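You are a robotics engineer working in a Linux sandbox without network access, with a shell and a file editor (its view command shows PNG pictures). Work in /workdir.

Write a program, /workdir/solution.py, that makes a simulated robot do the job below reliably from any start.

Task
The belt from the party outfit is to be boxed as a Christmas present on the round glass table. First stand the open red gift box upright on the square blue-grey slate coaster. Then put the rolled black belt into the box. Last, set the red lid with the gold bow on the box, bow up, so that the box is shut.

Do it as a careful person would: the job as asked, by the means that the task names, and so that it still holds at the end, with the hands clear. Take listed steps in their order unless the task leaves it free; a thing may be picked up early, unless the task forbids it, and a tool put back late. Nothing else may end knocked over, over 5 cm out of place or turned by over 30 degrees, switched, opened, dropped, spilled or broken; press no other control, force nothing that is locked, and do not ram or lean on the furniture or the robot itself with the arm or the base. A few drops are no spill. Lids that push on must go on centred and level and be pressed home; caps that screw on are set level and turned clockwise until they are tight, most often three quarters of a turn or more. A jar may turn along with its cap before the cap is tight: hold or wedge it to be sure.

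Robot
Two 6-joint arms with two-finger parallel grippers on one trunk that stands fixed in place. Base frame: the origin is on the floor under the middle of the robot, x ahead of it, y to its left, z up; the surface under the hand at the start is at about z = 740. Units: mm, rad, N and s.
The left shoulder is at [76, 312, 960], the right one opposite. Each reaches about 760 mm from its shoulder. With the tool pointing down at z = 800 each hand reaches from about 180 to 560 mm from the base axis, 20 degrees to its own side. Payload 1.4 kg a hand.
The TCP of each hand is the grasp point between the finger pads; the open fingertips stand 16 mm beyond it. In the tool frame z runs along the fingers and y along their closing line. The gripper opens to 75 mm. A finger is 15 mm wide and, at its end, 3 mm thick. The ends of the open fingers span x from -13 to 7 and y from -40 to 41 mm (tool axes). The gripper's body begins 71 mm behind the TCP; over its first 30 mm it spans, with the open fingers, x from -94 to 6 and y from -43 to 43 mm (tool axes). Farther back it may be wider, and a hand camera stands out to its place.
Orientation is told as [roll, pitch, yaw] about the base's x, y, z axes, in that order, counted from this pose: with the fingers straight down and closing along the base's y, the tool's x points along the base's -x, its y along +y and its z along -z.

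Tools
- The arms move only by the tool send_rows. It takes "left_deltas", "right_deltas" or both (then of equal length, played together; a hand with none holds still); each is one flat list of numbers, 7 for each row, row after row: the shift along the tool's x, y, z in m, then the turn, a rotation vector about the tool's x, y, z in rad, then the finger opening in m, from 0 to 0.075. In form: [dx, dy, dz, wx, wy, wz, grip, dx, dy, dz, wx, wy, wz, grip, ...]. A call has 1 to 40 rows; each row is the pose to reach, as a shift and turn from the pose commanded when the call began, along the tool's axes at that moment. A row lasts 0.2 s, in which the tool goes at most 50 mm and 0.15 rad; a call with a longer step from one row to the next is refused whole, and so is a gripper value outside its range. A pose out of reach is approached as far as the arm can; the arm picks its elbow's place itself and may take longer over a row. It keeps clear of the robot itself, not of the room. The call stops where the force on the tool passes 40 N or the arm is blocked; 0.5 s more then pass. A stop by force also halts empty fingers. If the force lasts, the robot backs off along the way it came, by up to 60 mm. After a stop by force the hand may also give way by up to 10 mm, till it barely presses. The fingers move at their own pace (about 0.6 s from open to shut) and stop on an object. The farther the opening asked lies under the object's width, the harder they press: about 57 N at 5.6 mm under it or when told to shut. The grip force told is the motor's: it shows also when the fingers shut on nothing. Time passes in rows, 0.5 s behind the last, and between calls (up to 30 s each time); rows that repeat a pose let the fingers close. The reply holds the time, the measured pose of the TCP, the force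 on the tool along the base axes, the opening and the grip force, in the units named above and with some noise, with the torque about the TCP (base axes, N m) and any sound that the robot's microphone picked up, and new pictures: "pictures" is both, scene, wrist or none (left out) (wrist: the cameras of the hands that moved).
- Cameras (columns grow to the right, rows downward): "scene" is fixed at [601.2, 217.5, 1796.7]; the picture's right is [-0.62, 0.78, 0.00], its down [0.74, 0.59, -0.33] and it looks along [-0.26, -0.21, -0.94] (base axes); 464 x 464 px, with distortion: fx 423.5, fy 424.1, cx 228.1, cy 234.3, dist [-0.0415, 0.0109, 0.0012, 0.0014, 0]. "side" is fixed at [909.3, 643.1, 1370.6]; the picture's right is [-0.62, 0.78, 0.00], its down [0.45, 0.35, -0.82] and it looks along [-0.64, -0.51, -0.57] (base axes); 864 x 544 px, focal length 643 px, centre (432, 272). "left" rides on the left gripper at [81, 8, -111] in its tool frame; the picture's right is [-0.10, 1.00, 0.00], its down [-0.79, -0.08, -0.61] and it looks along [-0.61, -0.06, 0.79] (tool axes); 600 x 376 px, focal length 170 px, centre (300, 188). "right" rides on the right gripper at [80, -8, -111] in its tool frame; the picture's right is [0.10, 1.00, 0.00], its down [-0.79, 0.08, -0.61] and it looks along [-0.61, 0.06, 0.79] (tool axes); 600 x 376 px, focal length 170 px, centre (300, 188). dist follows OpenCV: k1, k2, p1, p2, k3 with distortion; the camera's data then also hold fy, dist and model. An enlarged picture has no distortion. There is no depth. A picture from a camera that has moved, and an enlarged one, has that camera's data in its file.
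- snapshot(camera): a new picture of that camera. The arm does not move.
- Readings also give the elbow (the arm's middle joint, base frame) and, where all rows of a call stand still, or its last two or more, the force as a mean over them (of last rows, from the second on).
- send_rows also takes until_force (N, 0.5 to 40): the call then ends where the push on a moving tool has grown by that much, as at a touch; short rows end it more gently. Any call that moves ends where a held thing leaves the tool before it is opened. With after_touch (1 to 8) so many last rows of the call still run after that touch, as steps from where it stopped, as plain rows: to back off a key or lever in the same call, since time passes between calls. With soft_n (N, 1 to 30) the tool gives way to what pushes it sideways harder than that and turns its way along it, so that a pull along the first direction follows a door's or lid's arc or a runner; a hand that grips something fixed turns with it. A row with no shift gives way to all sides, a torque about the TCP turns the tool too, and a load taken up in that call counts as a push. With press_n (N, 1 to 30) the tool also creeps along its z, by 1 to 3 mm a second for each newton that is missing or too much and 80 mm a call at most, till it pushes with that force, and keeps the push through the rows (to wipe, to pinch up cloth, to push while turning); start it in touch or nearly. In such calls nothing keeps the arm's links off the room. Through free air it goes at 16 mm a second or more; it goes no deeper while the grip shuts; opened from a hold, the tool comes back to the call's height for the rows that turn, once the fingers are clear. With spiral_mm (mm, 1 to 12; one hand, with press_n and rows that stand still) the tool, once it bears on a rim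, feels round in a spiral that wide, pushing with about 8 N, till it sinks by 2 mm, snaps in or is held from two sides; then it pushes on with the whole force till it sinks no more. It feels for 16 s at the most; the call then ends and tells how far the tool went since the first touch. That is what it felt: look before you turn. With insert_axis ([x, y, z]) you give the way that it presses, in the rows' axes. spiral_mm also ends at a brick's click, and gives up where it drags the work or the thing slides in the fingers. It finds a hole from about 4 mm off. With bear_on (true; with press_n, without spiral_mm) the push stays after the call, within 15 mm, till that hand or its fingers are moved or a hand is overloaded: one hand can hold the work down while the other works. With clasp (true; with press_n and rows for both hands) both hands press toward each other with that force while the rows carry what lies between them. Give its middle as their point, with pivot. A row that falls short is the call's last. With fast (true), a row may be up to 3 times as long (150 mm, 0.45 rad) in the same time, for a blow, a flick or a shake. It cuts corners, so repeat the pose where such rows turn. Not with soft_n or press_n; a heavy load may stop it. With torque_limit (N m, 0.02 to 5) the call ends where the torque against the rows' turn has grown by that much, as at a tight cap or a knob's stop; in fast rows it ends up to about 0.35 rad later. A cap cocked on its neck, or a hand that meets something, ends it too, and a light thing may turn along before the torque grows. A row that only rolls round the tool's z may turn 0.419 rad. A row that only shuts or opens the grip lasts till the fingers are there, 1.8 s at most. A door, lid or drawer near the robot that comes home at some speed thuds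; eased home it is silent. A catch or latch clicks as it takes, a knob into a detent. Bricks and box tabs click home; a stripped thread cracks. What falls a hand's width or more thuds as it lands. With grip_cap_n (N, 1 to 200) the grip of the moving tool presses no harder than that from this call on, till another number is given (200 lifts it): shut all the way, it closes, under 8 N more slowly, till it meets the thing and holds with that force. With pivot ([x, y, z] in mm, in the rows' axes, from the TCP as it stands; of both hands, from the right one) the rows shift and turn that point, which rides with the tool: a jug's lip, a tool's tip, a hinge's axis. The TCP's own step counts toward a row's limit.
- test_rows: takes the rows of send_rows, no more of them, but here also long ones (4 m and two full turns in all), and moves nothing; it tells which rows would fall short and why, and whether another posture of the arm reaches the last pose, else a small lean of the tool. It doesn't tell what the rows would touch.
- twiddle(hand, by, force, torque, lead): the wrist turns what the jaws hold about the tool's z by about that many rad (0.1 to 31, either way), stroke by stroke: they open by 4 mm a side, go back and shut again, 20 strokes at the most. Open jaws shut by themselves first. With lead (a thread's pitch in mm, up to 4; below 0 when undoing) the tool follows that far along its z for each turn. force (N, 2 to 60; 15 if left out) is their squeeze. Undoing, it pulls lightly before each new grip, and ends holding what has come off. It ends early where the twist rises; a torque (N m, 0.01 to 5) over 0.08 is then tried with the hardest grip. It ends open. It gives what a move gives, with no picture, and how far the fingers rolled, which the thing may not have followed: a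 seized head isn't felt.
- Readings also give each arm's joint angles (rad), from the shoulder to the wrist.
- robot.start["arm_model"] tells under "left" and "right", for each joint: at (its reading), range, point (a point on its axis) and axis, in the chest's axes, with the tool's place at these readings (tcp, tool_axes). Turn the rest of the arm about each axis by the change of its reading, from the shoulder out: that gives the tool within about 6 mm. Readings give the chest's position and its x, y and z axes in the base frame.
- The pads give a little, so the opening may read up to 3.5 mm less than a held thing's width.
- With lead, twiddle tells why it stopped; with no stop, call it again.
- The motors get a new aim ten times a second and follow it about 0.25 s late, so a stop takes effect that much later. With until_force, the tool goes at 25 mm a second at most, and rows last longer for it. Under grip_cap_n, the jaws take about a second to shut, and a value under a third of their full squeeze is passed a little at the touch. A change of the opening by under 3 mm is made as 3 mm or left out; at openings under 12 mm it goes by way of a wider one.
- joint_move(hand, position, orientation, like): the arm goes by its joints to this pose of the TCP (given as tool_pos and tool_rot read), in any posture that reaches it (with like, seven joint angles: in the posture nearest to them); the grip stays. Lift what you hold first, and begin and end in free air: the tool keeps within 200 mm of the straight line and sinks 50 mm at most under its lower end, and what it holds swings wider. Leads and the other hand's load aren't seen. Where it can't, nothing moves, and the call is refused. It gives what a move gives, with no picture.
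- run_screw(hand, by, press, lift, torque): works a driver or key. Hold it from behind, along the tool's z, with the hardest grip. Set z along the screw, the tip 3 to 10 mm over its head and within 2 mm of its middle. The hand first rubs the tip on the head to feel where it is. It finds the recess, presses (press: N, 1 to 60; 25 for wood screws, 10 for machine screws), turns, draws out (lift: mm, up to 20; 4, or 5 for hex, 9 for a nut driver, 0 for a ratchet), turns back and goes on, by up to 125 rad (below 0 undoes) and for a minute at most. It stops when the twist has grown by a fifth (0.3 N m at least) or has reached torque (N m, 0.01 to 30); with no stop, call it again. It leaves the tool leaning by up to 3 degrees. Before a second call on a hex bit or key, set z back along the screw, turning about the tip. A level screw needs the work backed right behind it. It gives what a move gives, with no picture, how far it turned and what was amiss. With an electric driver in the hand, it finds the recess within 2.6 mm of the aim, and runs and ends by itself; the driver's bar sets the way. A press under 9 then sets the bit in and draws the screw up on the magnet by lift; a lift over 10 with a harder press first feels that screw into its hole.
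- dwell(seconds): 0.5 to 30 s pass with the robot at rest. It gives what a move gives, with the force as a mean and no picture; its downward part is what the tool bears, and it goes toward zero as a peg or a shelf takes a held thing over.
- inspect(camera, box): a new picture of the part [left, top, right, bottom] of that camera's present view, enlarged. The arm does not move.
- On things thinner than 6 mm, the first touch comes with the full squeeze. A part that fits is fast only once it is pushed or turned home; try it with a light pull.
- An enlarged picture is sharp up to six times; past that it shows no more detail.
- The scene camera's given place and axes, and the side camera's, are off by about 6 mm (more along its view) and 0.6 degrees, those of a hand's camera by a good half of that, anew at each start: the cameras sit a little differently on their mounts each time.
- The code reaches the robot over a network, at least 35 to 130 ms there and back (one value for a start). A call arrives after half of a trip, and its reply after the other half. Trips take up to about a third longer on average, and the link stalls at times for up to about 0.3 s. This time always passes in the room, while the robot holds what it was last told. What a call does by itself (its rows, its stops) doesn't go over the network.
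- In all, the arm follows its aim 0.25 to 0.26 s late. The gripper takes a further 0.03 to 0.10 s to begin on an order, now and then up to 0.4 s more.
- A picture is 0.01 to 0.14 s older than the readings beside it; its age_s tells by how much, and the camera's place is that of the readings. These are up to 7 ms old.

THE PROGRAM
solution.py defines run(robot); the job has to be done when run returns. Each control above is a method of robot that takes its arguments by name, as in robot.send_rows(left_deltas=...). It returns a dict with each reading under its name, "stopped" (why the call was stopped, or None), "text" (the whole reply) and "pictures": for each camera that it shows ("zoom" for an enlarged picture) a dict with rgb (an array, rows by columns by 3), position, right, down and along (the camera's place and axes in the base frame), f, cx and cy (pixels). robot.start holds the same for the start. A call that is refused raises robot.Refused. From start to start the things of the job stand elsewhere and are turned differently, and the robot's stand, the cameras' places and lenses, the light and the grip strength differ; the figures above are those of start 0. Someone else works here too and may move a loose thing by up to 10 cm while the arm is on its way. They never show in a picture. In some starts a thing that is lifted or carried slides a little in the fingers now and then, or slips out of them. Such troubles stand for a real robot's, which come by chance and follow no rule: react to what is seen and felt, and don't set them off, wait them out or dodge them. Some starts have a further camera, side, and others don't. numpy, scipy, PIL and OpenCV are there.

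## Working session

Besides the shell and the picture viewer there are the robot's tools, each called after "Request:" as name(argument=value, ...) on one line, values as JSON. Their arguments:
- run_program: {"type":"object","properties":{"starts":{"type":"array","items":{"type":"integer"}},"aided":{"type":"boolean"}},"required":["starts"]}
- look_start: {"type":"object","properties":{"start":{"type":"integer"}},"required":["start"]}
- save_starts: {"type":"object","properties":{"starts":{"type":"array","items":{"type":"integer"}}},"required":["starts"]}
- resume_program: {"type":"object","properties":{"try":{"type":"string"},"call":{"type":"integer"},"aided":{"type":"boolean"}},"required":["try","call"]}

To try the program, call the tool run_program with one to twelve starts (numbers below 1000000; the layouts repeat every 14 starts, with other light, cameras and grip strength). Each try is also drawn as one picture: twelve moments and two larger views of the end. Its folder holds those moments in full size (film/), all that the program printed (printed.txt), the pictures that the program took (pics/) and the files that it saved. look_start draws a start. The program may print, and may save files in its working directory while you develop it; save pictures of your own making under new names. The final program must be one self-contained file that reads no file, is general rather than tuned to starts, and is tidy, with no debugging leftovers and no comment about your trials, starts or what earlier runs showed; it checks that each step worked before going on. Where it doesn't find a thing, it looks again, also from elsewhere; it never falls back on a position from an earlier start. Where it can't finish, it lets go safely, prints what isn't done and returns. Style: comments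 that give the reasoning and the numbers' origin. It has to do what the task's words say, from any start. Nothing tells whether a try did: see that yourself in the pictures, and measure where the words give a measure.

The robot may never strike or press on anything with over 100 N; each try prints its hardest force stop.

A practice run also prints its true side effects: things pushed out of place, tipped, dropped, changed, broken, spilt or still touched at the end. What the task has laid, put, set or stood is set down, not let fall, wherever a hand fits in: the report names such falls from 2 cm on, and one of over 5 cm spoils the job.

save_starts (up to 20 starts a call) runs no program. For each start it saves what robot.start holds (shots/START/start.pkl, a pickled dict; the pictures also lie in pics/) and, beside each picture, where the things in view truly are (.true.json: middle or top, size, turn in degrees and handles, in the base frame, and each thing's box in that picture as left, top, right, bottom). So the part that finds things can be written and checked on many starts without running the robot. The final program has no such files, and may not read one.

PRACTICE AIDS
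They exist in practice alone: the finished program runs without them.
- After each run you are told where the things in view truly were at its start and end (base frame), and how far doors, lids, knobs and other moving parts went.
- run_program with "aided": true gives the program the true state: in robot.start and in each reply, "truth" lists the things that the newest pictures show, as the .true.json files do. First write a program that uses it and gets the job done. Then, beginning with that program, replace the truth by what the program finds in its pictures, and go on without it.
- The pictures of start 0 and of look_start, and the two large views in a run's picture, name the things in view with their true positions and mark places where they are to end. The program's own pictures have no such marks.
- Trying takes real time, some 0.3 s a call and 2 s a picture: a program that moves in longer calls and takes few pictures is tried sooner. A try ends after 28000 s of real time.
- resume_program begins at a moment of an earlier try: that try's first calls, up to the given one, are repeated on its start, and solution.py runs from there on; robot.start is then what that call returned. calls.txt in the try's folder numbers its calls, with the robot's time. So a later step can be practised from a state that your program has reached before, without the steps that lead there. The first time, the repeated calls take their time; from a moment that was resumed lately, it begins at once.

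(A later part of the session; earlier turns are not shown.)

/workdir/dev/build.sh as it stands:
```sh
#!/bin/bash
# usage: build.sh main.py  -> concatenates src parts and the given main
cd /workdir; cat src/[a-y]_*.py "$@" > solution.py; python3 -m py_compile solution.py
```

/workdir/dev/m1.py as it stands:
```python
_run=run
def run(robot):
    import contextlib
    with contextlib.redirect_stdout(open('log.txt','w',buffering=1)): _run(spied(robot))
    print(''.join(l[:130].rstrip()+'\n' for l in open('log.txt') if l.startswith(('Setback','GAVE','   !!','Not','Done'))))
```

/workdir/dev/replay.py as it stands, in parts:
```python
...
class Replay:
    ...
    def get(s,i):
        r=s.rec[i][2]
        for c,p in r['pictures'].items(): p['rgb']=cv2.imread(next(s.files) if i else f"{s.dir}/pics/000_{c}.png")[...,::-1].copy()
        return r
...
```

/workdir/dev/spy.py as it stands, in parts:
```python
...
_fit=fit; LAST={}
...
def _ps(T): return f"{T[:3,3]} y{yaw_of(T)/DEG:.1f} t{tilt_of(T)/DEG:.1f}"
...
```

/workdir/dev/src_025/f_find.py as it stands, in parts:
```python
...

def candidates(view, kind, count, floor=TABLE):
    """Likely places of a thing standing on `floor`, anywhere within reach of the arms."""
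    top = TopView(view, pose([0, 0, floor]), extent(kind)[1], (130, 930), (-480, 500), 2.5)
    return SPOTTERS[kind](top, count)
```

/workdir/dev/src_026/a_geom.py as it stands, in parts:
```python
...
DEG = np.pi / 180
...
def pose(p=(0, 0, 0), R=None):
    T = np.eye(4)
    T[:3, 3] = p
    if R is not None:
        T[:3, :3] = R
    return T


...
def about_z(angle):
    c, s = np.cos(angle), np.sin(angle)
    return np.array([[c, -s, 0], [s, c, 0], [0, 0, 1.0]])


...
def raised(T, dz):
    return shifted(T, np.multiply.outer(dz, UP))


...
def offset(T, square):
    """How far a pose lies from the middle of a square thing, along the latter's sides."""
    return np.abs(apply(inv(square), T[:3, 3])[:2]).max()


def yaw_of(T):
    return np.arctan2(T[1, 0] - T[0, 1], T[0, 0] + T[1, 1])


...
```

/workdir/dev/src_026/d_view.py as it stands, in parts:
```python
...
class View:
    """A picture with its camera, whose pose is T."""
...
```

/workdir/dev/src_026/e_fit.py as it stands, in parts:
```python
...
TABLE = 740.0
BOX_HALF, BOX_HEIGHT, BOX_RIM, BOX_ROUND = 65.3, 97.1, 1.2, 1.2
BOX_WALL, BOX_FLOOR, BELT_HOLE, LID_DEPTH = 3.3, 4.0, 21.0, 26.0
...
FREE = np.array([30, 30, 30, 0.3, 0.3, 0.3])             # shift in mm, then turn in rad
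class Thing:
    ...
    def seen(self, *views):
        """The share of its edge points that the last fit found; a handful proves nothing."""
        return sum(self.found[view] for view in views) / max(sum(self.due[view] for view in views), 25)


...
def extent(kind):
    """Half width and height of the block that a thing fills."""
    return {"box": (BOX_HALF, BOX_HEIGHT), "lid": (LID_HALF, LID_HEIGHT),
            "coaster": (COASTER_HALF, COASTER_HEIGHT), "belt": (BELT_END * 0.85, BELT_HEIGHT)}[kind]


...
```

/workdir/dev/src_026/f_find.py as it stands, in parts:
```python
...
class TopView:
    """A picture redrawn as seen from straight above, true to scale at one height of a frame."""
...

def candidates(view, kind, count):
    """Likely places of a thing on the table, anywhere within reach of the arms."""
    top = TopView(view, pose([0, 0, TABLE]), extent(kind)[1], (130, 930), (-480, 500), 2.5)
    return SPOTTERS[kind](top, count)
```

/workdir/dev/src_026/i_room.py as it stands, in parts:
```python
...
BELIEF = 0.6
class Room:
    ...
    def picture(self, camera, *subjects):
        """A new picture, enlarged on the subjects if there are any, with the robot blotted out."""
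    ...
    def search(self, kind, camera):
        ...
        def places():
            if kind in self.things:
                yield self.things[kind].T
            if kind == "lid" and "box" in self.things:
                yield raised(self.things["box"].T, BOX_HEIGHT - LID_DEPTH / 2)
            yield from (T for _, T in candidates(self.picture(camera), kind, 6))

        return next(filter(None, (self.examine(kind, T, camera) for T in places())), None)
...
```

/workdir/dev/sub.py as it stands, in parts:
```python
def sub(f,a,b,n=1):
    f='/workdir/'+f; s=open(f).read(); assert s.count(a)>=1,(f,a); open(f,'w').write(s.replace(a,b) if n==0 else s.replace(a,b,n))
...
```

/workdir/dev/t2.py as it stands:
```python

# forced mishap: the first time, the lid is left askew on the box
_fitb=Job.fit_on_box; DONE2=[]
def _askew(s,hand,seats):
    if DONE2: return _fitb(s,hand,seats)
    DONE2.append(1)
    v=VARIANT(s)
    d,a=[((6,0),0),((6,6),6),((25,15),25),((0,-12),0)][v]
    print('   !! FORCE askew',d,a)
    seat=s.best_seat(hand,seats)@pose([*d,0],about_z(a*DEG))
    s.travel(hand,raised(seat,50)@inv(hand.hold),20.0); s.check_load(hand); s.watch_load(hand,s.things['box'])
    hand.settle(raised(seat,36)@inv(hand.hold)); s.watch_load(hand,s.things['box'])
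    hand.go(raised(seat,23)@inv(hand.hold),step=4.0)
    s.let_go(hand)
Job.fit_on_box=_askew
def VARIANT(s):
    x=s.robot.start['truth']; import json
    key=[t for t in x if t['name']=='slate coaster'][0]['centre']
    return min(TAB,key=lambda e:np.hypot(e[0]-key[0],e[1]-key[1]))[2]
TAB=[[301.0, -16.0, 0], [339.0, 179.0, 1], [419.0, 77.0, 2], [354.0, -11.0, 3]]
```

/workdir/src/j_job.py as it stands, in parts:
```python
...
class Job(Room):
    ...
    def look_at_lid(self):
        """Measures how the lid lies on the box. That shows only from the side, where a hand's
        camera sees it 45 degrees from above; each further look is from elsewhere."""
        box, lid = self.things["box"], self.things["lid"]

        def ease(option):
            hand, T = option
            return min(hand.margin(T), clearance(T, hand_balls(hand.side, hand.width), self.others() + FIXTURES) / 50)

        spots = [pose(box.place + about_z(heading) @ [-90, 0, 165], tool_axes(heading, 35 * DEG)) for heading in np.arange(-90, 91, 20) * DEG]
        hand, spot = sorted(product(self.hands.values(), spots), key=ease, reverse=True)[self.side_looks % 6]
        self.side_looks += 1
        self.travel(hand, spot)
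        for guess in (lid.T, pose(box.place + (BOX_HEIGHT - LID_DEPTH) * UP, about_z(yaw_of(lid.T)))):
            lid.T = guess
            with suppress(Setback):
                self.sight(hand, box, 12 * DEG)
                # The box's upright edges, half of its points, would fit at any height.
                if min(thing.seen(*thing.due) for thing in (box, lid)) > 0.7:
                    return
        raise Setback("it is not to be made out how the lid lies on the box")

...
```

View /workdir/view/z.png

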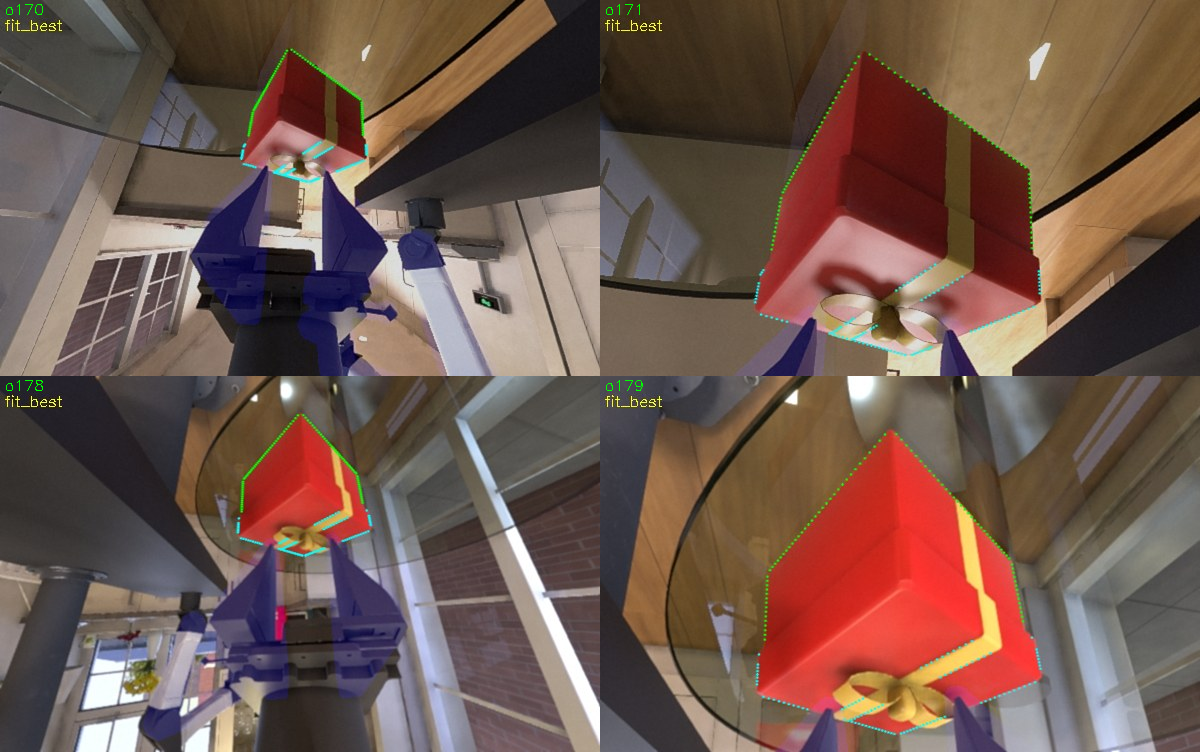

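```bash
cd /workdir && python3 - <<'E'
exec(open('dev/sub.py').read())
sub('src/f_find.py','''def candidates(view, kind, count):
    """Likely places of a thing on the table, anywhere within reach of the arms."""
    top = TopView(view, pose([0, 0, TABLE]), extent(kind)[1], (130, 930), (-480, 500), 2.5)
''','''def candidates(view, kind, count, floor=TABLE):
    """Likely places of a thing on the table, anywhere within reach of the arms."""
    top = TopView(view, pose([0, 0, floor]), extent(kind)[1], (130, 930), (-480, 500), 2.5)
''')
sub('src/i_room.py','''            if kind == "lid" and "box" in self.things:
                yield raised(self.things["box"].T, BOX_HEIGHT - LID_DEPTH / 2)
            yield from (T for _, T in candidates(self.picture(camera), kind, 6))
''','''            view, box = self.picture(camera), self.things.get("box")
            if kind == "lid" and box:
                rim = raised(box.T, BOX_HEIGHT - LID_DEPTH / 2)
                yield rim
                yield from (T for _, T in candidates(view, kind, 2, rim[2, 3]) if offset(T, rim) < 100)
            yield from (T for _, T in candidates(view, kind, 6))
''')
sub('src/j_job.py','''                if min(thing.seen(*thing.due) for thing in (box, lid)) > 0.7:''','''                if box.seen(*box.due) > 0.7 and lid.seen(*lid.due) > BELIEF:''')
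E
dev/build.sh dev/spy.py dev/t2.py dev/m1.py
```

```text
(no output)
```

Request:
run_program(starts=[33], aided=true)

```text
start 33: the program ran to its end; ended at 229 s after 174 calls; force stops 0; side effects: none; picture: runs/028_start33/film.png
truly, at the start (base frame, mm): gift box middle [560.0, 175.0, 788.0], turned 89.0 degrees; slate coaster middle [419.0, 77.0, 742.0], turned -86.0 degrees; rolled belt middle [418.0, -248.0, 759.0], turned -164.0 degrees; gift box top [560.0, 175.0, 744.0], turned 89.0 degrees; gift box lid middle [574.0, -32.0, 766.0], turned 45.0 degrees
truly, at the end (base frame, mm): gift box middle [416.0, 77.0, 793.0], turned 48.0 degrees; slate coaster middle [419.0, 77.0, 742.0], turned -86.0 degrees; rolled belt middle [413.0, 69.0, 767.0], turned -89.0 degrees; gift box top [416.0, 77.0, 748.0], turned 48.0 degrees; gift box lid middle [416.0, 76.0, 841.0], turned 138.0 degrees
   !! FORCE askew (25, 15) 25
   !! moved 119 lid [422.0, 108.0, 867.0] [422.0, 119.0, 862.0] yaw 73.0 70.0 tilt 22 [[180.0, 447.0, 984.0], [414.0, 103.0, 891.0
Done: the belt is in the shut box, which stands on the coaster.
```

```bash
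cd /workdir && grep -A70 "FORCE askew" runs/028_start33/log.txt | grep -v " go " | cut -c1-210 | head -40; cat > /tmp/q.py <<'E'
exec(open('/workdir/dev/replay.py').read())
# the earlier pose of the lid, 72 mm off, from the recorded pictures
R=Replay('027_start33/'); pics=[]
for i in range(1,135):
    r=R.get(i)
    if r['pictures'] and i>=125: pics.append((i,R.rec[i][0],R.rec[i][1],r))
print([(i,k,kw) for i,k,kw,_ in pics])
v=View([r for i,k,kw,r in pics if k=='snapshot'][0]['pictures']['scene'])
box=Thing('box',pose([417,77,744],about_z(47*DEG)))
z=View([r for i,k,kw,r in pics if i==130][0]['pictures']['zoom'])
for s,T in candidates(v,'lid',2,828):
    print(s,T[:3,3],yaw_of(T)/DEG)
    for g in (T,T@pose(R=about_z(np.pi/2))):
        t=Thing('lid',g); _fit([z],[t,box],[([t],FREE)],(12,8,5,3,1.5,1)); print('  ',_ps(t.T),t.seen(z))
E
python3 /tmp/q.py
```

```text
   !! FORCE askew (25, 15) 25
109 check_load d [-0.8  0.3  0.4] [-0.2  0.3 -0.2] w16.7 | lid:131of163 box:7of59 [412.9 105.7 865.5] y72.1 t0.4 true [421.0, 106.0, 890.0] y72.0 t1 foot 863.0
111 watch_load r dE [-0.3 -0.3 -2.1] 0.5 E [ -4.2 -12.8 -13.3] [-2.3  3.7  1.4] | lid:27of40/132of163 box:68of68/59of60 sp [0.4 0.7 1.8 0.3 0.2 0.3]
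      load [412.7 105.2 863.4] y71.8 t0.6 true [421.0, 106.0, 890.0] y72.0 t1 foot 863.0 | box [408.5  78.5 743.9] y-42.9 t0.0 true [417.0, 78.0, 793.0] y47.0 t0 foot 744.0 | rel [-15.2  22.4 119.4] y114.7 t0.6
117 watch_load r dE [-0.9  1.6  0.5] 0.4 E [ -5.1 -11.2 -13.1] [-2.3  3.6  1. ] | lid:42of46/134of165 box:68of68/59of59 sp [0.4 0.6 1.9 0.3 0.2 0.2]
      load [415.4 108.9 853. ] y72.1 t0.4 true [424.0, 110.0, 880.0] y72.0 t0 foot 853.0 | box [408.5  78.5 743.9] y-42.9 t0.0 true [417.0, 78.0, 793.0] y47.0 t0 foot 744.0 | rel [-15.8  26.9 109.1] y115.1 t0.4
   !! moved 119 lid [422.0, 108.0, 867.0] [422.0, 119.0, 862.0] yaw 73.0 70.0 tilt 22 [[180.0, 447.0, 984.0], [414.0, 103.0, 891.0]]
119 grip r to 50.0 w49.7 z888.6
121 track False lid [414.6 107.5 841. ] y72.1 t0.3 true [420.0, 138.0, 854.0] y68.0 t22 foot 795.0 | lid:5of167 box:0of34
121 track False lid [414.4 106.5 870.6] y72.0 t0.3 true [420.0, 138.0, 854.0] y68.0 t22 foot 795.0 | lid:26of145 box:0of75
124 examine lid scene no [414.6 107.5 841. ] y72.1 t0.3 | lid:55of183 box:117of122
126 examine lid scene no [408.5  78.5 828. ] y-42.9 t0.0 | lid:2of136 box:11of58
127 examine lid scene [413.2 127.3 833.4] y69.6 t21.6 | 0.92 of 184
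127 find lid [413.2 127.3 833.4] y69.6 t21.6 true [420.0, 138.0, 854.0] y68.0 t22 foot 795.0
130 sight r dE [ 0.1 -1.8 -0.2] 0.8 E [ -5.2 -13.2 -13.4] [-0.6  4.   0.2] | lid:72of72/51of59 box:116of166/158of166 sp [3.6 3.4 0.4 0.2 0.2 1.6]
130 look_at_lid rel [-27.   30.5  89.8] y112.6 t22.6 | lid:72of72/51of59 box:116of166/158of166 true [420.0, 138.0, 854.0] y68.0 t22 foot 795.0
131 choose lid left c1.3 pitch 47 m0.46/0.96 skew 0 seat [408.5  78.5 815. ] y137.1 t0.0
134 sight l dE [-1.9 -1.1  7.5] 3.4 E [-13.5  -2.8   8.2] [-2.3 -4.2  1.7] | lid:119of134/116of134 sp [13.5 13.5 13.4  4.3  4.3  4.4]
134 choose lid left c1.3 pitch 49 m0.44/0.98 skew 0 seat [408.5  78.5 815. ] y137.1 t0.0
137 sight l dE [-1.2 -0.2  0.7] 0.7 E [-14.3  -3.1   8.8] [-2.3 -4.6  2.2] | lid:116of138/118of139 sp [13.5 13.5 13.4  4.3  4.3  4.4]
143 grip l to 0.0 w16.9 z880.2
144 check_load d [1.7 0.8 1. ] [0.6 0.4 0.6] w16.9 | lid:119of145 box:0of41 [410.1 124.4 836.2] y68.9 t25.7 true [421.0, 138.0, 854.0] y69.0 t22 foot 795.0
146 check_load d [-0.  0. -0.] [ 0. -0.  0.] w16.9 | lid:115of142 box:0of32 [405.9 125.2 856.7] y69.0 t25.5 true [416.0, 139.0, 874.0] y69.0 t22 foot 816.0
148 check_load d [0.1 0.  0.1] [-0.  -0.1  0.2] w16.9 | lid:129of158 box:0of46 [407.3  89.2 877.9] y137.1 t8.7 true [425.0, 93.0, 904.0] y141.0 t7 foot 866.0
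150 watch_load l dE [ 8.7 -1.9 -1.6] 3.9 E [-10.   -6.3   2.7] [ 0.8 -2.6 -1. ] | lid:57of73/134of161 box:102of107/56of56 sp [0.5 0.4 0.7 0.3 0.4 0.2]
      load [417.2  89.1 876. ] y140.2 t6.8 true [425.0, 93.0, 903.0] y141.0 t7 foot 865.0 | box [408.3  78.1 743.9] y-42.9 t0.0 true [417.0, 78.0, 793.0] y47.0 t0 foot 744.0 | rel [ -1.   14.1 132.1] y-176.9 t6
154 watch_load l dE [-0.  -1.3  2.8] 0.6 E [-10.   -7.3   5.6] [ 1.  -2.1 -0.7] | lid:58of72/119of148 box:70of75/25of37 sp [0.6 0.7 2.6 0.4 0.4 0.3]
      load [407.6  86.6 869.8] y137.6 t8.9 true [415.0, 91.0, 895.0] y138.0 t9 foot 853.0 | box [408.2  78.1 743.9] y-42.9 t0.0 true [417.0, 78.0, 793.0] y47.0 t0 foot 744.0 | rel [ -6.3   5.9 125.9] y-179.6 t8
158 watch_load l dE [-0.3  0.   2.1] 0.1 E [-10.3  -7.3   7.7] [ 0.9 -2.2 -0.7] | lid:58of71/123of145 box:66of72/26of32 sp [0.6 0.6 2.2 0.4 0.5 0.3]
      load [407.5  86.9 869.1] y137.2 t8.9 true [415.0, 92.0, 892.0] y138.0 t10 foot 851.0 | box [408.2  78.1 743.9] y-42.9 t0.0 true [417.0, 78.0, 793.0] y47.0 t0 foot 744.0 | rel [ -6.5   6.  125.2] y-179.9 t
164 check_load d [1.  0.1 0.2] [ 0.4 -1.1  0.1] w16.9 | lid:104of124 box:8of58 [407.5  75.9 818.3] y137.5 t1.3 true [416.0, 76.0, 841.0] y138.0 t0 foot 815.0
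165 grip l to 50.0 w49.7 z863.6
167 track True lid [406.7  76.8 819.6] y137.6 t1.4 true [416.0, 76.0, 841.0] y138.0 t0 foot 815.0 | lid:112of132 box:6of19
170 examine lid scene [407.3  75.5 819. ] y137.7 t0.6 | 0.95 of 126
170 find lid [407.3  75.5 819. ] y137.7 t0.6 true [416.0, 76.0, 841.0] y138.0 t0 foot 815.0
173 sight l dE [-0.7  3.9 -2.3] 1.5 E [-10.   -1.7   4.6] [-1.8 -2.7  0.6] | lid:71of87/73of91 box:88of92/87of92 sp [4.1 3.5 1.2 0.6 0.7 1.6]
173 look_at_lid rel [-0.1 -1.2 70.8] y-179.9 t0.1 | lid:71of87/73of91 box:88of92/87of92 true [416.0, 76.0, 841.0] y138.0 t0 foot 815.0
[(127, 'inspect', {'camera': 'scene', 'box': [227, 217, 317, 306]}), (128, 'inspect', {'camera': 'scene', 'box': [214, 221, 304, 311]}), (129, 'snapshot', {'camera': 'scene'}), (130, 'inspect', {'camera': 'scene', 'box': [247, 216, 329, 296]}), (131, 'inspect', {'camera': 'scene', 'box': [240, 198, 326, 283]}), (132, 'inspect', {'camera': 'scene', 'box': [233, 215, 309, 289]}), (133, 'inspect', {'camera': 'scene', 'box': [254, 238, 325, 309]}), (134, 'inspect', {'camera': 'scene', 'box': [214, 218, 301, 303]})]
0.6803897 [420. 145. 828.] 72.0
   [416.2 133.8 843. ] y68.9 t24.1 0.918918918918919
   [416.2 133.8 843. ] y158.9 t24.1 0.7189189189189189
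0.5145701 [400. 110. 828.] 162.0
   [402.1 110.5 831.5] y155.4 t3.0 0.14583333333333334
   [395.   93.9 846.8] y-115.5 t10.6 0.25196850393700787
```

```bash
cd /workdir && grep -h -E "^Setback|!! moved" runs/02[3-8]*/log.txt runs/02[3-8]*/printed.txt | cut -c1-150 | sort | uniq -c | sort -rn | head -40; grep -l "not in the fingers" runs/*/log.txt runs/*/printed.txt
```

```text
     26 Setback: the lid is not to be seen.
     18 Setback: the box is not to be seen.
     16 Setback: the box is not where it was.
      8 Setback: the lid is not where it was.
      5 Setback: the fingers did not get down beside the lid.
      4 Setback: the box is not where it should be.
      4 Setback: the belt is not where it was.
      4 Setback: held like this, the belt can't be put in its place.
      2 Setback: the right arm was stopped (stopped in row 11 (right hand): the held thing left the tool; the commanded pose is now the measured one).
      2 Setback: the fingers did not get down beside the box.
      2 Setback: the fingers did not get down beside the belt.
      2 Setback: the box does not sit in the fingers as it should.
      2 Setback: it is not to be made out how the lid lies on the box.
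      2    !! moved 96 lid [624.0, 31.0, 766.0] [551.0, 57.0, 766.0] yaw -180.0 180.0 tilt 0 [[605.0, 33.0, 851.0], [167.0, -424.0, 992.0]]
      2    !! moved 91 lid [578.0, -28.0, 766.0] [497.0, -17.0, 766.0] yaw -52.0 -51.0 tilt 0 [[191.0, 452.0, 987.0], [190.0, -439.0, 991.0]]
      2    !! moved 52 belt [378.0, -206.0, 759.0] [428.0, -233.0, 759.0] yaw -47.0 -46.0 tilt 1 [[188.0, 453.0, 976.0], [191.0, -440.0, 991.0]]
      2    !! moved 26 box [548.0, 157.0, 788.0] [578.0, 220.0, 789.0] yaw -104.0 -104.0 tilt 0 [[190.0, 440.0, 990.0], [190.0, -441.0, 992.0]]
      2    !! moved 19 box [682.0, 201.0, 788.0] [737.0, 213.0, 789.0] yaw -56.0 -56.0 tilt 0 [[189.0, 441.0, 990.0], [189.0, -440.0, 991.0]]
      2    !! moved 19 box [675.0, 183.0, 788.0] [637.0, 133.0, 789.0] yaw -84.0 -85.0 tilt 0 [[190.0, 441.0, 989.0], [190.0, -440.0, 992.0]]
      2    !! moved 19 box [549.0, 232.0, 788.0] [549.0, 138.0, 789.0] yaw 158.0 159.0 tilt 0 [[191.0, 439.0, 992.0], [190.0, -440.0, 990.0]]
      1 Setback: the left arm was stopped (stopped in row 10 (left hand): the held thing left the tool; the commanded pose is now the measured one).
      1 Setback: the left arm was stopped (stopped in row 10 (left hand): the held thing left the tool; the commanded pose is now the meas
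      1    !! moved 99 lid [564.0, -37.0, 766.0] [592.0, -83.0, 766.0] yaw 174.0 171.0 tilt 0 [[189.0, 452.0, 991.0], [190.0, -441.0, 990.0]]
      1    !! moved 99 lid [564.0, -37.0, 766.0] [592.0, -83.0, 766.0] yaw 174.0 171.0 tilt 0 [[189.0, 452.0, 991.0], [190.0, -441.0, 990.
      1    !! moved 93 belt [467.0, -235.0, 759.0] [468.0, -170.0, 759.0] yaw -113.0 -117.0 tilt 1 [[179.0, 457.0, 981.0], [462.0, -217.0, 816.0]]
      1    !! moved 93 belt [467.0, -235.0, 759.0] [468.0, -170.0, 759.0] yaw -113.0 -117.0 tilt 1 [[179.0, 457.0, 981.0], [462.0, -217.0,
      1    !! moved 72 belt [378.0, -206.0, 759.0] [415.0, -153.0, 759.0] yaw -47.0 -52.0 tilt 1 [[193.0, 424.0, 989.0], [356.0, -194.0, 818.0]]
      1    !! moved 72 belt [378.0, -206.0, 759.0] [415.0, -153.0, 759.0] yaw -47.0 -52.0 tilt 1 [[193.0, 424.0, 989.0], [356.0, -194.0, 8
      1    !! moved 57 belt [416.0, -244.0, 759.0] [480.0, -288.0, 759.0] yaw 72.0 70.0 tilt 1 [[188.0, 438.0, 988.0], [385.0, -246.0, 828.0]]
      1    !! moved 57 belt [416.0, -244.0, 759.0] [480.0, -288.0, 759.0] yaw 72.0 70.0 tilt 1 [[188.0, 438.0, 988.0], [385.0, -246.0, 828
      1    !! moved 21 box [531.0, 282.0, 788.0] [572.0, 236.0, 789.0] yaw -20.0 -20.0 tilt 0 [[190.0, 439.0, 990.0], [189.0, -440.0, 990.0]]
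      1    !! moved 21 box [531.0, 282.0, 788.0] [572.0, 236.0, 789.0] yaw -20.0 -20.0 tilt 0 [[190.0, 439.0, 990.0], [189.0, -440.0, 990.
      1    !! moved 19 box [695.0, 159.0, 788.0] [727.0, 89.0, 789.0] yaw -29.0 -28.0 tilt 0 [[190.0, 439.0, 991.0], [189.0, -439.0, 990.0]]
      1    !! moved 19 box [695.0, 159.0, 788.0] [727.0, 89.0, 789.0] yaw -29.0 -28.0 tilt 0 [[190.0, 439.0, 991.0], [189.0, -439.0, 990.0
      1    !! moved 19 box [612.0, 170.0, 788.0] [637.0, 101.0, 789.0] yaw 56.0 57.0 tilt 0 [[188.0, 439.0, 991.0], [191.0, -440.0, 991.0]]
      1    !! moved 19 box [612.0, 170.0, 788.0] [637.0, 101.0, 789.0] yaw 56.0 57.0 tilt 0 [[188.0, 439.0, 991.0], [191.0, -440.0, 991.0]
      1    !! moved 19 box [577.0, 167.0, 788.0] [668.0, 163.0, 789.0] yaw -95.0 -96.0 tilt 0 [[188.0, 440.0, 991.0], [190.0, -440.0, 990.0]]
      1    !! moved 19 box [577.0, 167.0, 788.0] [668.0, 163.0, 789.0] yaw -95.0 -96.0 tilt 0 [[188.0, 440.0, 991.0], [190.0, -440.0, 990.
      1    !! moved 173 lid [701.0, -30.0, 766.0] [655.0, -44.0, 766.0] yaw -139.0 -124.0 tilt 0 [[179.0, 457.0, 981.0], [621.0, -28.0, 816.0]]
      1    !! moved 173 lid [701.0, -30.0, 766.0] [655.0, -44.0, 766.0] yaw -139.0 -124.0 tilt 0 [[179.0, 457.0, 981.0], [621.0, -28.0, 81
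```

```bash
cd /workdir && dev/build.sh dev/spy.py dev/m1.py; for f in runs/02[3-8]*/log.txt; do awk -v f=$f '/check_load d/{gsub(/[\[\]]/," "); if ($4*$4+$5*$5+$6*$6>25) print f, substr($0,1,110)}' $f; done | head -40
```

```text
runs/023_start12/log.txt 138 check_load d  -0.  -0.7 -5.1    0.  -0.3  8.3  w15.1 | lid:156of180   539.9 -164.2  741.2  y113.0 t0.7 tru
runs/023_start16/log.txt 105 check_load d  -1.6 -0.  -5.2   -0.   0.3  8.4  w15.2 | lid:108of150  705.4 -27.1 740.3  y38.8 t0.4 true  7
runs/023_start3/log.txt  32 check_load d    1.    0.5 -12.     0.3 -0.9  0.   w2.3 | box:164of183  301.8 -14.6 754.4  y-41.0 t0.4 true
runs/023_start3/log.txt 155 check_load d   4.9  1.2 -1.2    0.1 -0.1  0.9  w16.9 | lid:122of143  639.1 -92.3 739.6  y141.4 t0.1 true  
runs/023_start5/log.txt  34 check_load d   0.3 -0.5 -5.7   -0.6 -0.2  0.1  w2.3 | box:177of186  419.4  88.1 760.6  y46.9 t0.3 true  41
runs/023_start9/log.txt  61 check_load d  -4.  -2.3 -2.2   -0.3 -0.1 -1.6  w35.8 | bel:204of232   351.6 -199.7  739.8  y150.5 t0.3 tru
runs/025_start17/log.txt 105 check_load d   2.  -0.3 -7.8    0.5 -4.4  1.1  w16.7 | lid:141of150  643.8 -90.7 735.4  y121.2 t4.3 true  
runs/025_start20/log.txt 107 check_load d   -0.2  -0.  -12.4    0.2 -1.1  4.6  w14.7 | lid:144of172   554.1 -139.8  744.8  y14.1 t0.2 t
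runs/025_start22/log.txt  77 check_load d   -0.5  -2.7 -12.6   -0.2  0.   2.2  w29.1 | bel:222of231   436.5 -102.8  748.1  y-121.8 t1.3
runs/025_start22/log.txt 169 check_load d  -1.8 -0.4 -6.1   -0.2  5.5 -0.8  w16.7 | lid:110of147 box:0of72  381.7 231.2 856.9  y57.1 t7
runs/025_start23/log.txt  63 check_load d  -3.5 -3.2 -3.    -0.6 -0.3 -1.   w35.1 | bel:203of231   345.3 -202.5  738.9  y150.5 t0.4 tru
runs/025_start24/log.txt 107 check_load d  -2.2 -1.2 -6.3   -0.5  1.7 -1.7  w17.0 | lid:101of150  730.8 -47.3 738.9  y19.8 t1.3 true  7
runs/025_start25/log.txt  36 check_load d  -0.1 -3.6  3.5   -0.5  0.1 -0.2  w2.3 | box:163of174  556.6 156.5 739.7  y75.6 t0.2 true  54
runs/027_start32/log.txt  66 check_load d   1.8  2.8 -5.2    3.2 -2.2 -0.5  w32.7 | bel:138of186 box:0of73  323.3 175.7 848.6  y6.2 t3.
```

Request:
run_program(starts=[35,36,37,39,40,41,42,43,44,45,46,47], aided=true)

```text
start 35: the program ran to its end; ended at 207 s after 153 calls; force stops 0; side effects: none; picture: runs/029_start35/film.png
truly, at the start (base frame, mm): gift box middle [531.0, 282.0, 788.0], turned -20.0 degrees; slate coaster middle [354.0, 168.0, 742.0], turned -102.0 degrees; rolled belt middle [421.0, -210.0, 759.0], turned -172.0 degrees; gift box top [531.0, 282.0, 744.0], turned -20.0 degrees; gift box lid middle [624.0, 31.0, 766.0], turned -180.0 degrees
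truly, at the end (base frame, mm): gift box middle [353.0, 169.0, 793.0], turned -30.0 degrees; slate coaster middle [354.0, 168.0, 742.0], turned -102.0 degrees; rolled belt middle [352.0, 171.0, 767.0], turned -68.0 degrees; gift box top [353.0, 169.0, 748.0], turned -30.0 degrees; gift box lid middle [353.0, 170.0, 841.0], turned -120.0 degrees
   !! moved 54 belt [421.0, -210.0, 759.0] [432.0, -161.0, 759.0] yaw -172.0 -167.0 tilt 1 [[180.0, 451.0, 986.0], [191.0, -440.0,
Setback: the belt is not where it was.
Done: the belt is in the shut box, which stands on the coaster.

start 36: the program ran to its end; ended at 184 s after 139 calls; force stops 0; side effects: none; picture: runs/029_start36/film.png
truly, at the start (base frame, mm): gift box middle [682.0, 201.0, 788.0], turned -56.0 degrees; slate coaster middle [383.0, 243.0, 742.0], turned 55.0 degrees; rolled belt middle [427.0, -121.0, 759.0], turned -125.0 degrees; gift box top [682.0, 201.0, 744.0], turned -56.0 degrees; gift box lid middle [654.0, -1.0, 766.0], turned -172.0 degrees
truly, at the end (base frame, mm): gift box middle [384.0, 247.0, 793.0], turned -32.0 degrees; slate coaster middle [383.0, 243.0, 742.0], turned 55.0 degrees; rolled belt middle [388.0, 251.0, 767.0], turned 7.0 degrees; gift box top [384.0, 247.0, 748.0], turned -32.0 degrees; gift box lid middle [384.0, 248.0, 841.0], turned -122.0 degrees
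Done: the belt is in the shut box, which stands on the coaster.

start 37: the program ran to its end; ended at 177 s after 138 calls; force stops 0; side effects: none; picture: runs/029_start37/film.png
truly, at the start (base frame, mm): gift box middle [533.0, 193.0, 788.0], turned 0.0 degrees; slate coaster middle [325.0, 185.0, 742.0], turned 168.0 degrees; rolled belt middle [330.0, -200.0, 759.0], turned 152.0 degrees; gift box top [533.0, 193.0, 744.0], turned 0.0 degrees; gift box lid middle [578.0, -28.0, 766.0], turned -52.0 degrees
truly, at the end (base frame, mm): gift box middle [326.0, 185.0, 793.0], turned -28.0 degrees; slate coaster middle [325.0, 185.0, 742.0], turned 168.0 degrees; rolled belt middle [326.0, 180.0, 767.0], turned -75.0 degrees; gift box top [326.0, 185.0, 748.0], turned -28.0 degrees; gift box lid middle [327.0, 186.0, 841.0], turned -118.0 degrees
Done: the belt is in the shut box, which stands on the coaster.

start 39: the program ran to its end; ended at 187 s after 149 calls; force stops 0; side effects: none; picture: runs/029_start39/film.png
truly, at the start (base frame, mm): gift box middle [548.0, 157.0, 788.0], turned -104.0 degrees; slate coaster middle [359.0, 209.0, 742.0], turned 102.0 degrees; rolled belt middle [379.0, -110.0, 759.0], turned -152.0 degrees; gift box top [548.0, 157.0, 744.0], turned -104.0 degrees; gift box lid middle [564.0, -37.0, 766.0], turned 174.0 degrees
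truly, at the end (base frame, mm): gift box middle [357.0, 210.0, 793.0], turned 148.0 degrees; slate coaster middle [359.0, 209.0, 742.0], turned 102.0 degrees; rolled belt middle [359.0, 202.0, 767.0], turned -85.0 degrees; gift box top [357.0, 210.0, 748.0], turned 148.0 degrees; gift box lid middle [357.0, 210.0, 841.0], turned -121.0 degrees
   !! moved 19 box [548.0, 157.0, 788.0] [548.0, 225.0, 789.0] yaw -104.0 -106.0 tilt 0 [[189.0, 440.0, 991.0], [190.0, -439.0, 99
Setback: the box is not where it was.
Done: the belt is in the shut box, which stands on the coaster.

start 40: the program ran to its end; ended at 176 s after 137 calls; force stops 0; side effects: none; picture: runs/029_start40/film.png
truly, at the start (base frame, mm): gift box middle [695.0, 159.0, 788.0], turned -29.0 degrees; slate coaster middle [386.0, 128.0, 742.0], turned -21.0 degrees; rolled belt middle [321.0, -220.0, 759.0], turned 89.0 degrees; gift box top [695.0, 159.0, 744.0], turned -29.0 degrees; gift box lid middle [525.0, -152.0, 766.0], turned -86.0 degrees
truly, at the end (base frame, mm): gift box middle [388.0, 129.0, 793.0], turned -38.0 degrees; slate coaster middle [386.0, 128.0, 742.0], turned -21.0 degrees; rolled belt middle [390.0, 135.0, 767.0], turned 99.0 degrees; gift box top [388.0, 129.0, 748.0], turned -38.0 degrees; gift box lid middle [389.0, 130.0, 841.0], turned -128.0 degrees
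Done: the belt is in the shut box, which stands on the coaster.

start 41: the program ran to its end; ended at 200 s after 157 calls; force stops 0; side effects: none; picture: runs/029_start41/film.png
truly, at the start (base frame, mm): gift box middle [675.0, 183.0, 788.0], turned -84.0 degrees; slate coaster middle [461.0, 133.0, 742.0], turned 21.0 degrees; rolled belt middle [417.0, -225.0, 759.0], turned 85.0 degrees; gift box top [675.0, 183.0, 744.0], turned -84.0 degrees; gift box lid middle [576.0, -214.0, 766.0], turned -136.0 degrees
truly, at the end (base frame, mm): gift box middle [464.0, 133.0, 793.0], turned -133.0 degrees; slate coaster middle [461.0, 133.0, 742.0], turned 21.0 degrees; rolled belt middle [462.0, 134.0, 767.0], turned 95.0 degrees; gift box top [464.0, 133.0, 748.0], turned -133.0 degrees; gift box lid middle [464.0, 134.0, 841.0], turned -133.0 degrees
   !! 66 stopped in row 4 (right hand): the held thing left the tool; the commanded pose is now the measured one ["right joints al
Setback: the right arm was stopped (stopped in row 4 (right hand): the held thing left the tool; the commanded pose is now the mea
Done: the belt is in the shut box, which stands on the coaster.

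start 42: the program ran to its end; ended at 168 s after 134 calls; force stops 0; side effects: none; picture: runs/029_start42/film.png
truly, at the start (base frame, mm): gift box middle [577.0, 167.0, 788.0], turned -95.0 degrees; slate coaster middle [418.0, 142.0, 742.0], turned -42.0 degrees; rolled belt middle [326.0, -241.0, 759.0], turned -99.0 degrees; gift box top [577.0, 167.0, 744.0], turned -95.0 degrees; gift box lid middle [517.0, -132.0, 766.0], turned 68.0 degrees
truly, at the end (base frame, mm): gift box middle [419.0, 144.0, 793.0], turned -129.0 degrees; slate coaster middle [418.0, 142.0, 742.0], turned -42.0 degrees; rolled belt middle [414.0, 137.0, 767.0], turned -85.0 degrees; gift box top [419.0, 144.0, 748.0], turned -129.0 degrees; gift box lid middle [420.0, 145.0, 841.0], turned 51.0 degrees
Done: the belt is in the shut box, which stands on the coaster.

start 43: the program ran to its end; ended at 218 s after 171 calls; force stops 0; side effects: none; picture: runs/029_start43/film.png
truly, at the start (base frame, mm): gift box middle [549.0, 232.0, 788.0], turned 158.0 degrees; slate coaster middle [361.0, 90.0, 742.0], turned 49.0 degrees; rolled belt middle [428.0, -119.0, 759.0], turned 116.0 degrees; gift box top [549.0, 232.0, 744.0], turned 158.0 degrees; gift box lid middle [631.0, -112.0, 766.0], turned -24.0 degrees
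truly, at the end (base frame, mm): gift box middle [365.0, 88.0, 793.0], turned 143.0 degrees; slate coaster middle [361.0, 90.0, 742.0], turned 49.0 degrees; rolled belt middle [367.0, 93.0, 767.0], turned 100.0 degrees; gift box top [365.0, 88.0, 748.0], turned 143.0 degrees; gift box lid middle [366.0, 87.0, 841.0], turned -37.0 degrees
   !! moved 19 box [549.0, 232.0, 788.0] [539.0, 140.0, 789.0] yaw 158.0 159.0 tilt 0 [[190.0, 440.0, 990.0], [193.0, -440.0, 991.
Setback: the box is not where it was.
   !! 120 stopped in row 6 (right hand): the held thing left the tool; the commanded pose is now the measured one ["right joints a
Setback: the right arm was stopped (stopped in row 6 (right hand): the held thing left the tool; the commanded pose is now the mea
Done: the belt is in the shut box, which stands on the coaster.

start 44: the program ran to its end; ended at 186 s after 140 calls; force stops 0; side effects: none; picture: runs/029_start44/film.png
truly, at the start (base frame, mm): gift box middle [580.0, 236.0, 788.0], turned 127.0 degrees; slate coaster middle [463.0, 52.0, 742.0], turned 61.0 degrees; rolled belt middle [467.0, -235.0, 759.0], turned -113.0 degrees; gift box top [580.0, 236.0, 744.0], turned 127.0 degrees; gift box lid middle [701.0, -30.0, 766.0], turned -139.0 degrees
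truly, at the end (base frame, mm): gift box middle [463.0, 50.0, 793.0], turned 131.0 degrees; slate coaster middle [463.0, 52.0, 742.0], turned 61.0 degrees; rolled belt middle [468.0, 51.0, 767.0], turned -9.0 degrees; gift box top [463.0, 50.0, 748.0], turned 131.0 degrees; gift box lid middle [464.0, 50.0, 841.0], turned -139.0 degrees
Done: the belt is in the shut box, which stands on the coaster.

start 45: the program ran to its end; ended at 190 s after 148 calls; force stops 0; side effects: none; picture: runs/029_start45/film.png
truly, at the start (base frame, mm): gift box middle [456.0, 216.0, 788.0], turned 112.0 degrees; slate coaster middle [301.0, -16.0, 742.0], turned 33.0 degrees; rolled belt middle [416.0, -244.0, 759.0], turned 72.0 degrees; gift box top [456.0, 216.0, 744.0], turned 112.0 degrees; gift box lid middle [641.0, -91.0, 766.0], turned 110.0 degrees
truly, at the end (base frame, mm): gift box middle [300.0, -13.0, 793.0], turned 155.0 degrees; slate coaster middle [301.0, -16.0, 742.0], turned 33.0 degrees; rolled belt middle [300.0, -8.0, 767.0], turned 112.0 degrees; gift box top [300.0, -13.0, 748.0], turned 155.0 degrees; gift box lid middle [301.0, -13.0, 841.0], turned 65.0 degrees
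   !! moved 19 box [456.0, 216.0, 788.0] [409.0, 140.0, 789.0] yaw 112.0 112.0 tilt 0 [[190.0, 440.0, 991.0], [189.0, -439.0, 990.
Setback: the box is not where it was.
Done: the belt is in the shut box, which stands on the coaster.

start 46: the program ran to its end; ended at 170 s after 134 calls; force stops 0; side effects: none; picture: runs/029_start46/film.png
truly, at the start (base frame, mm): gift box middle [500.0, 133.0, 788.0], turned -152.0 degrees; slate coaster middle [339.0, 179.0, 742.0], turned 36.0 degrees; rolled belt middle [319.0, -250.0, 759.0], turned -101.0 degrees; gift box top [500.0, 133.0, 744.0], turned -152.0 degrees; gift box lid middle [554.0, -98.0, 766.0], turned 101.0 degrees
truly, at the end (base frame, mm): gift box middle [343.0, 183.0, 793.0], turned 149.0 degrees; slate coaster middle [339.0, 179.0, 742.0], turned 36.0 degrees; rolled belt middle [348.0, 183.0, 767.0], turned 7.0 degrees; gift box top [343.0, 183.0, 748.0], turned 149.0 degrees; gift box lid middle [344.0, 184.0, 841.0], turned 59.0 degrees
Done: the belt is in the shut box, which stands on the coaster.

start 47: the program ran to its end; ended at 173 s after 136 calls; force stops 0; side effects: none; picture: runs/029_start47/film.png
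truly, at the start (base frame, mm): gift box middle [560.0, 175.0, 788.0], turned 89.0 degrees; slate coaster middle [419.0, 77.0, 742.0], turned -86.0 degrees; rolled belt middle [419.0, -248.0, 759.0], turned -164.0 degrees; gift box top [560.0, 175.0, 744.0], turned 89.0 degrees; gift box lid middle [574.0, -32.0, 766.0], turned 45.0 degrees
truly, at the end (base frame, mm): gift box middle [423.0, 80.0, 793.0], turned 46.0 degrees; slate coaster middle [419.0, 77.0, 742.0], turned -86.0 degrees; rolled belt middle [419.0, 69.0, 767.0], turned -91.0 degrees; gift box top [423.0, 80.0, 748.0], turned 46.0 degrees; gift box lid middle [424.0, 80.0, 841.0], turned 46.0 degrees
Done: the belt is in the shut box, which stands on the coaster.
```

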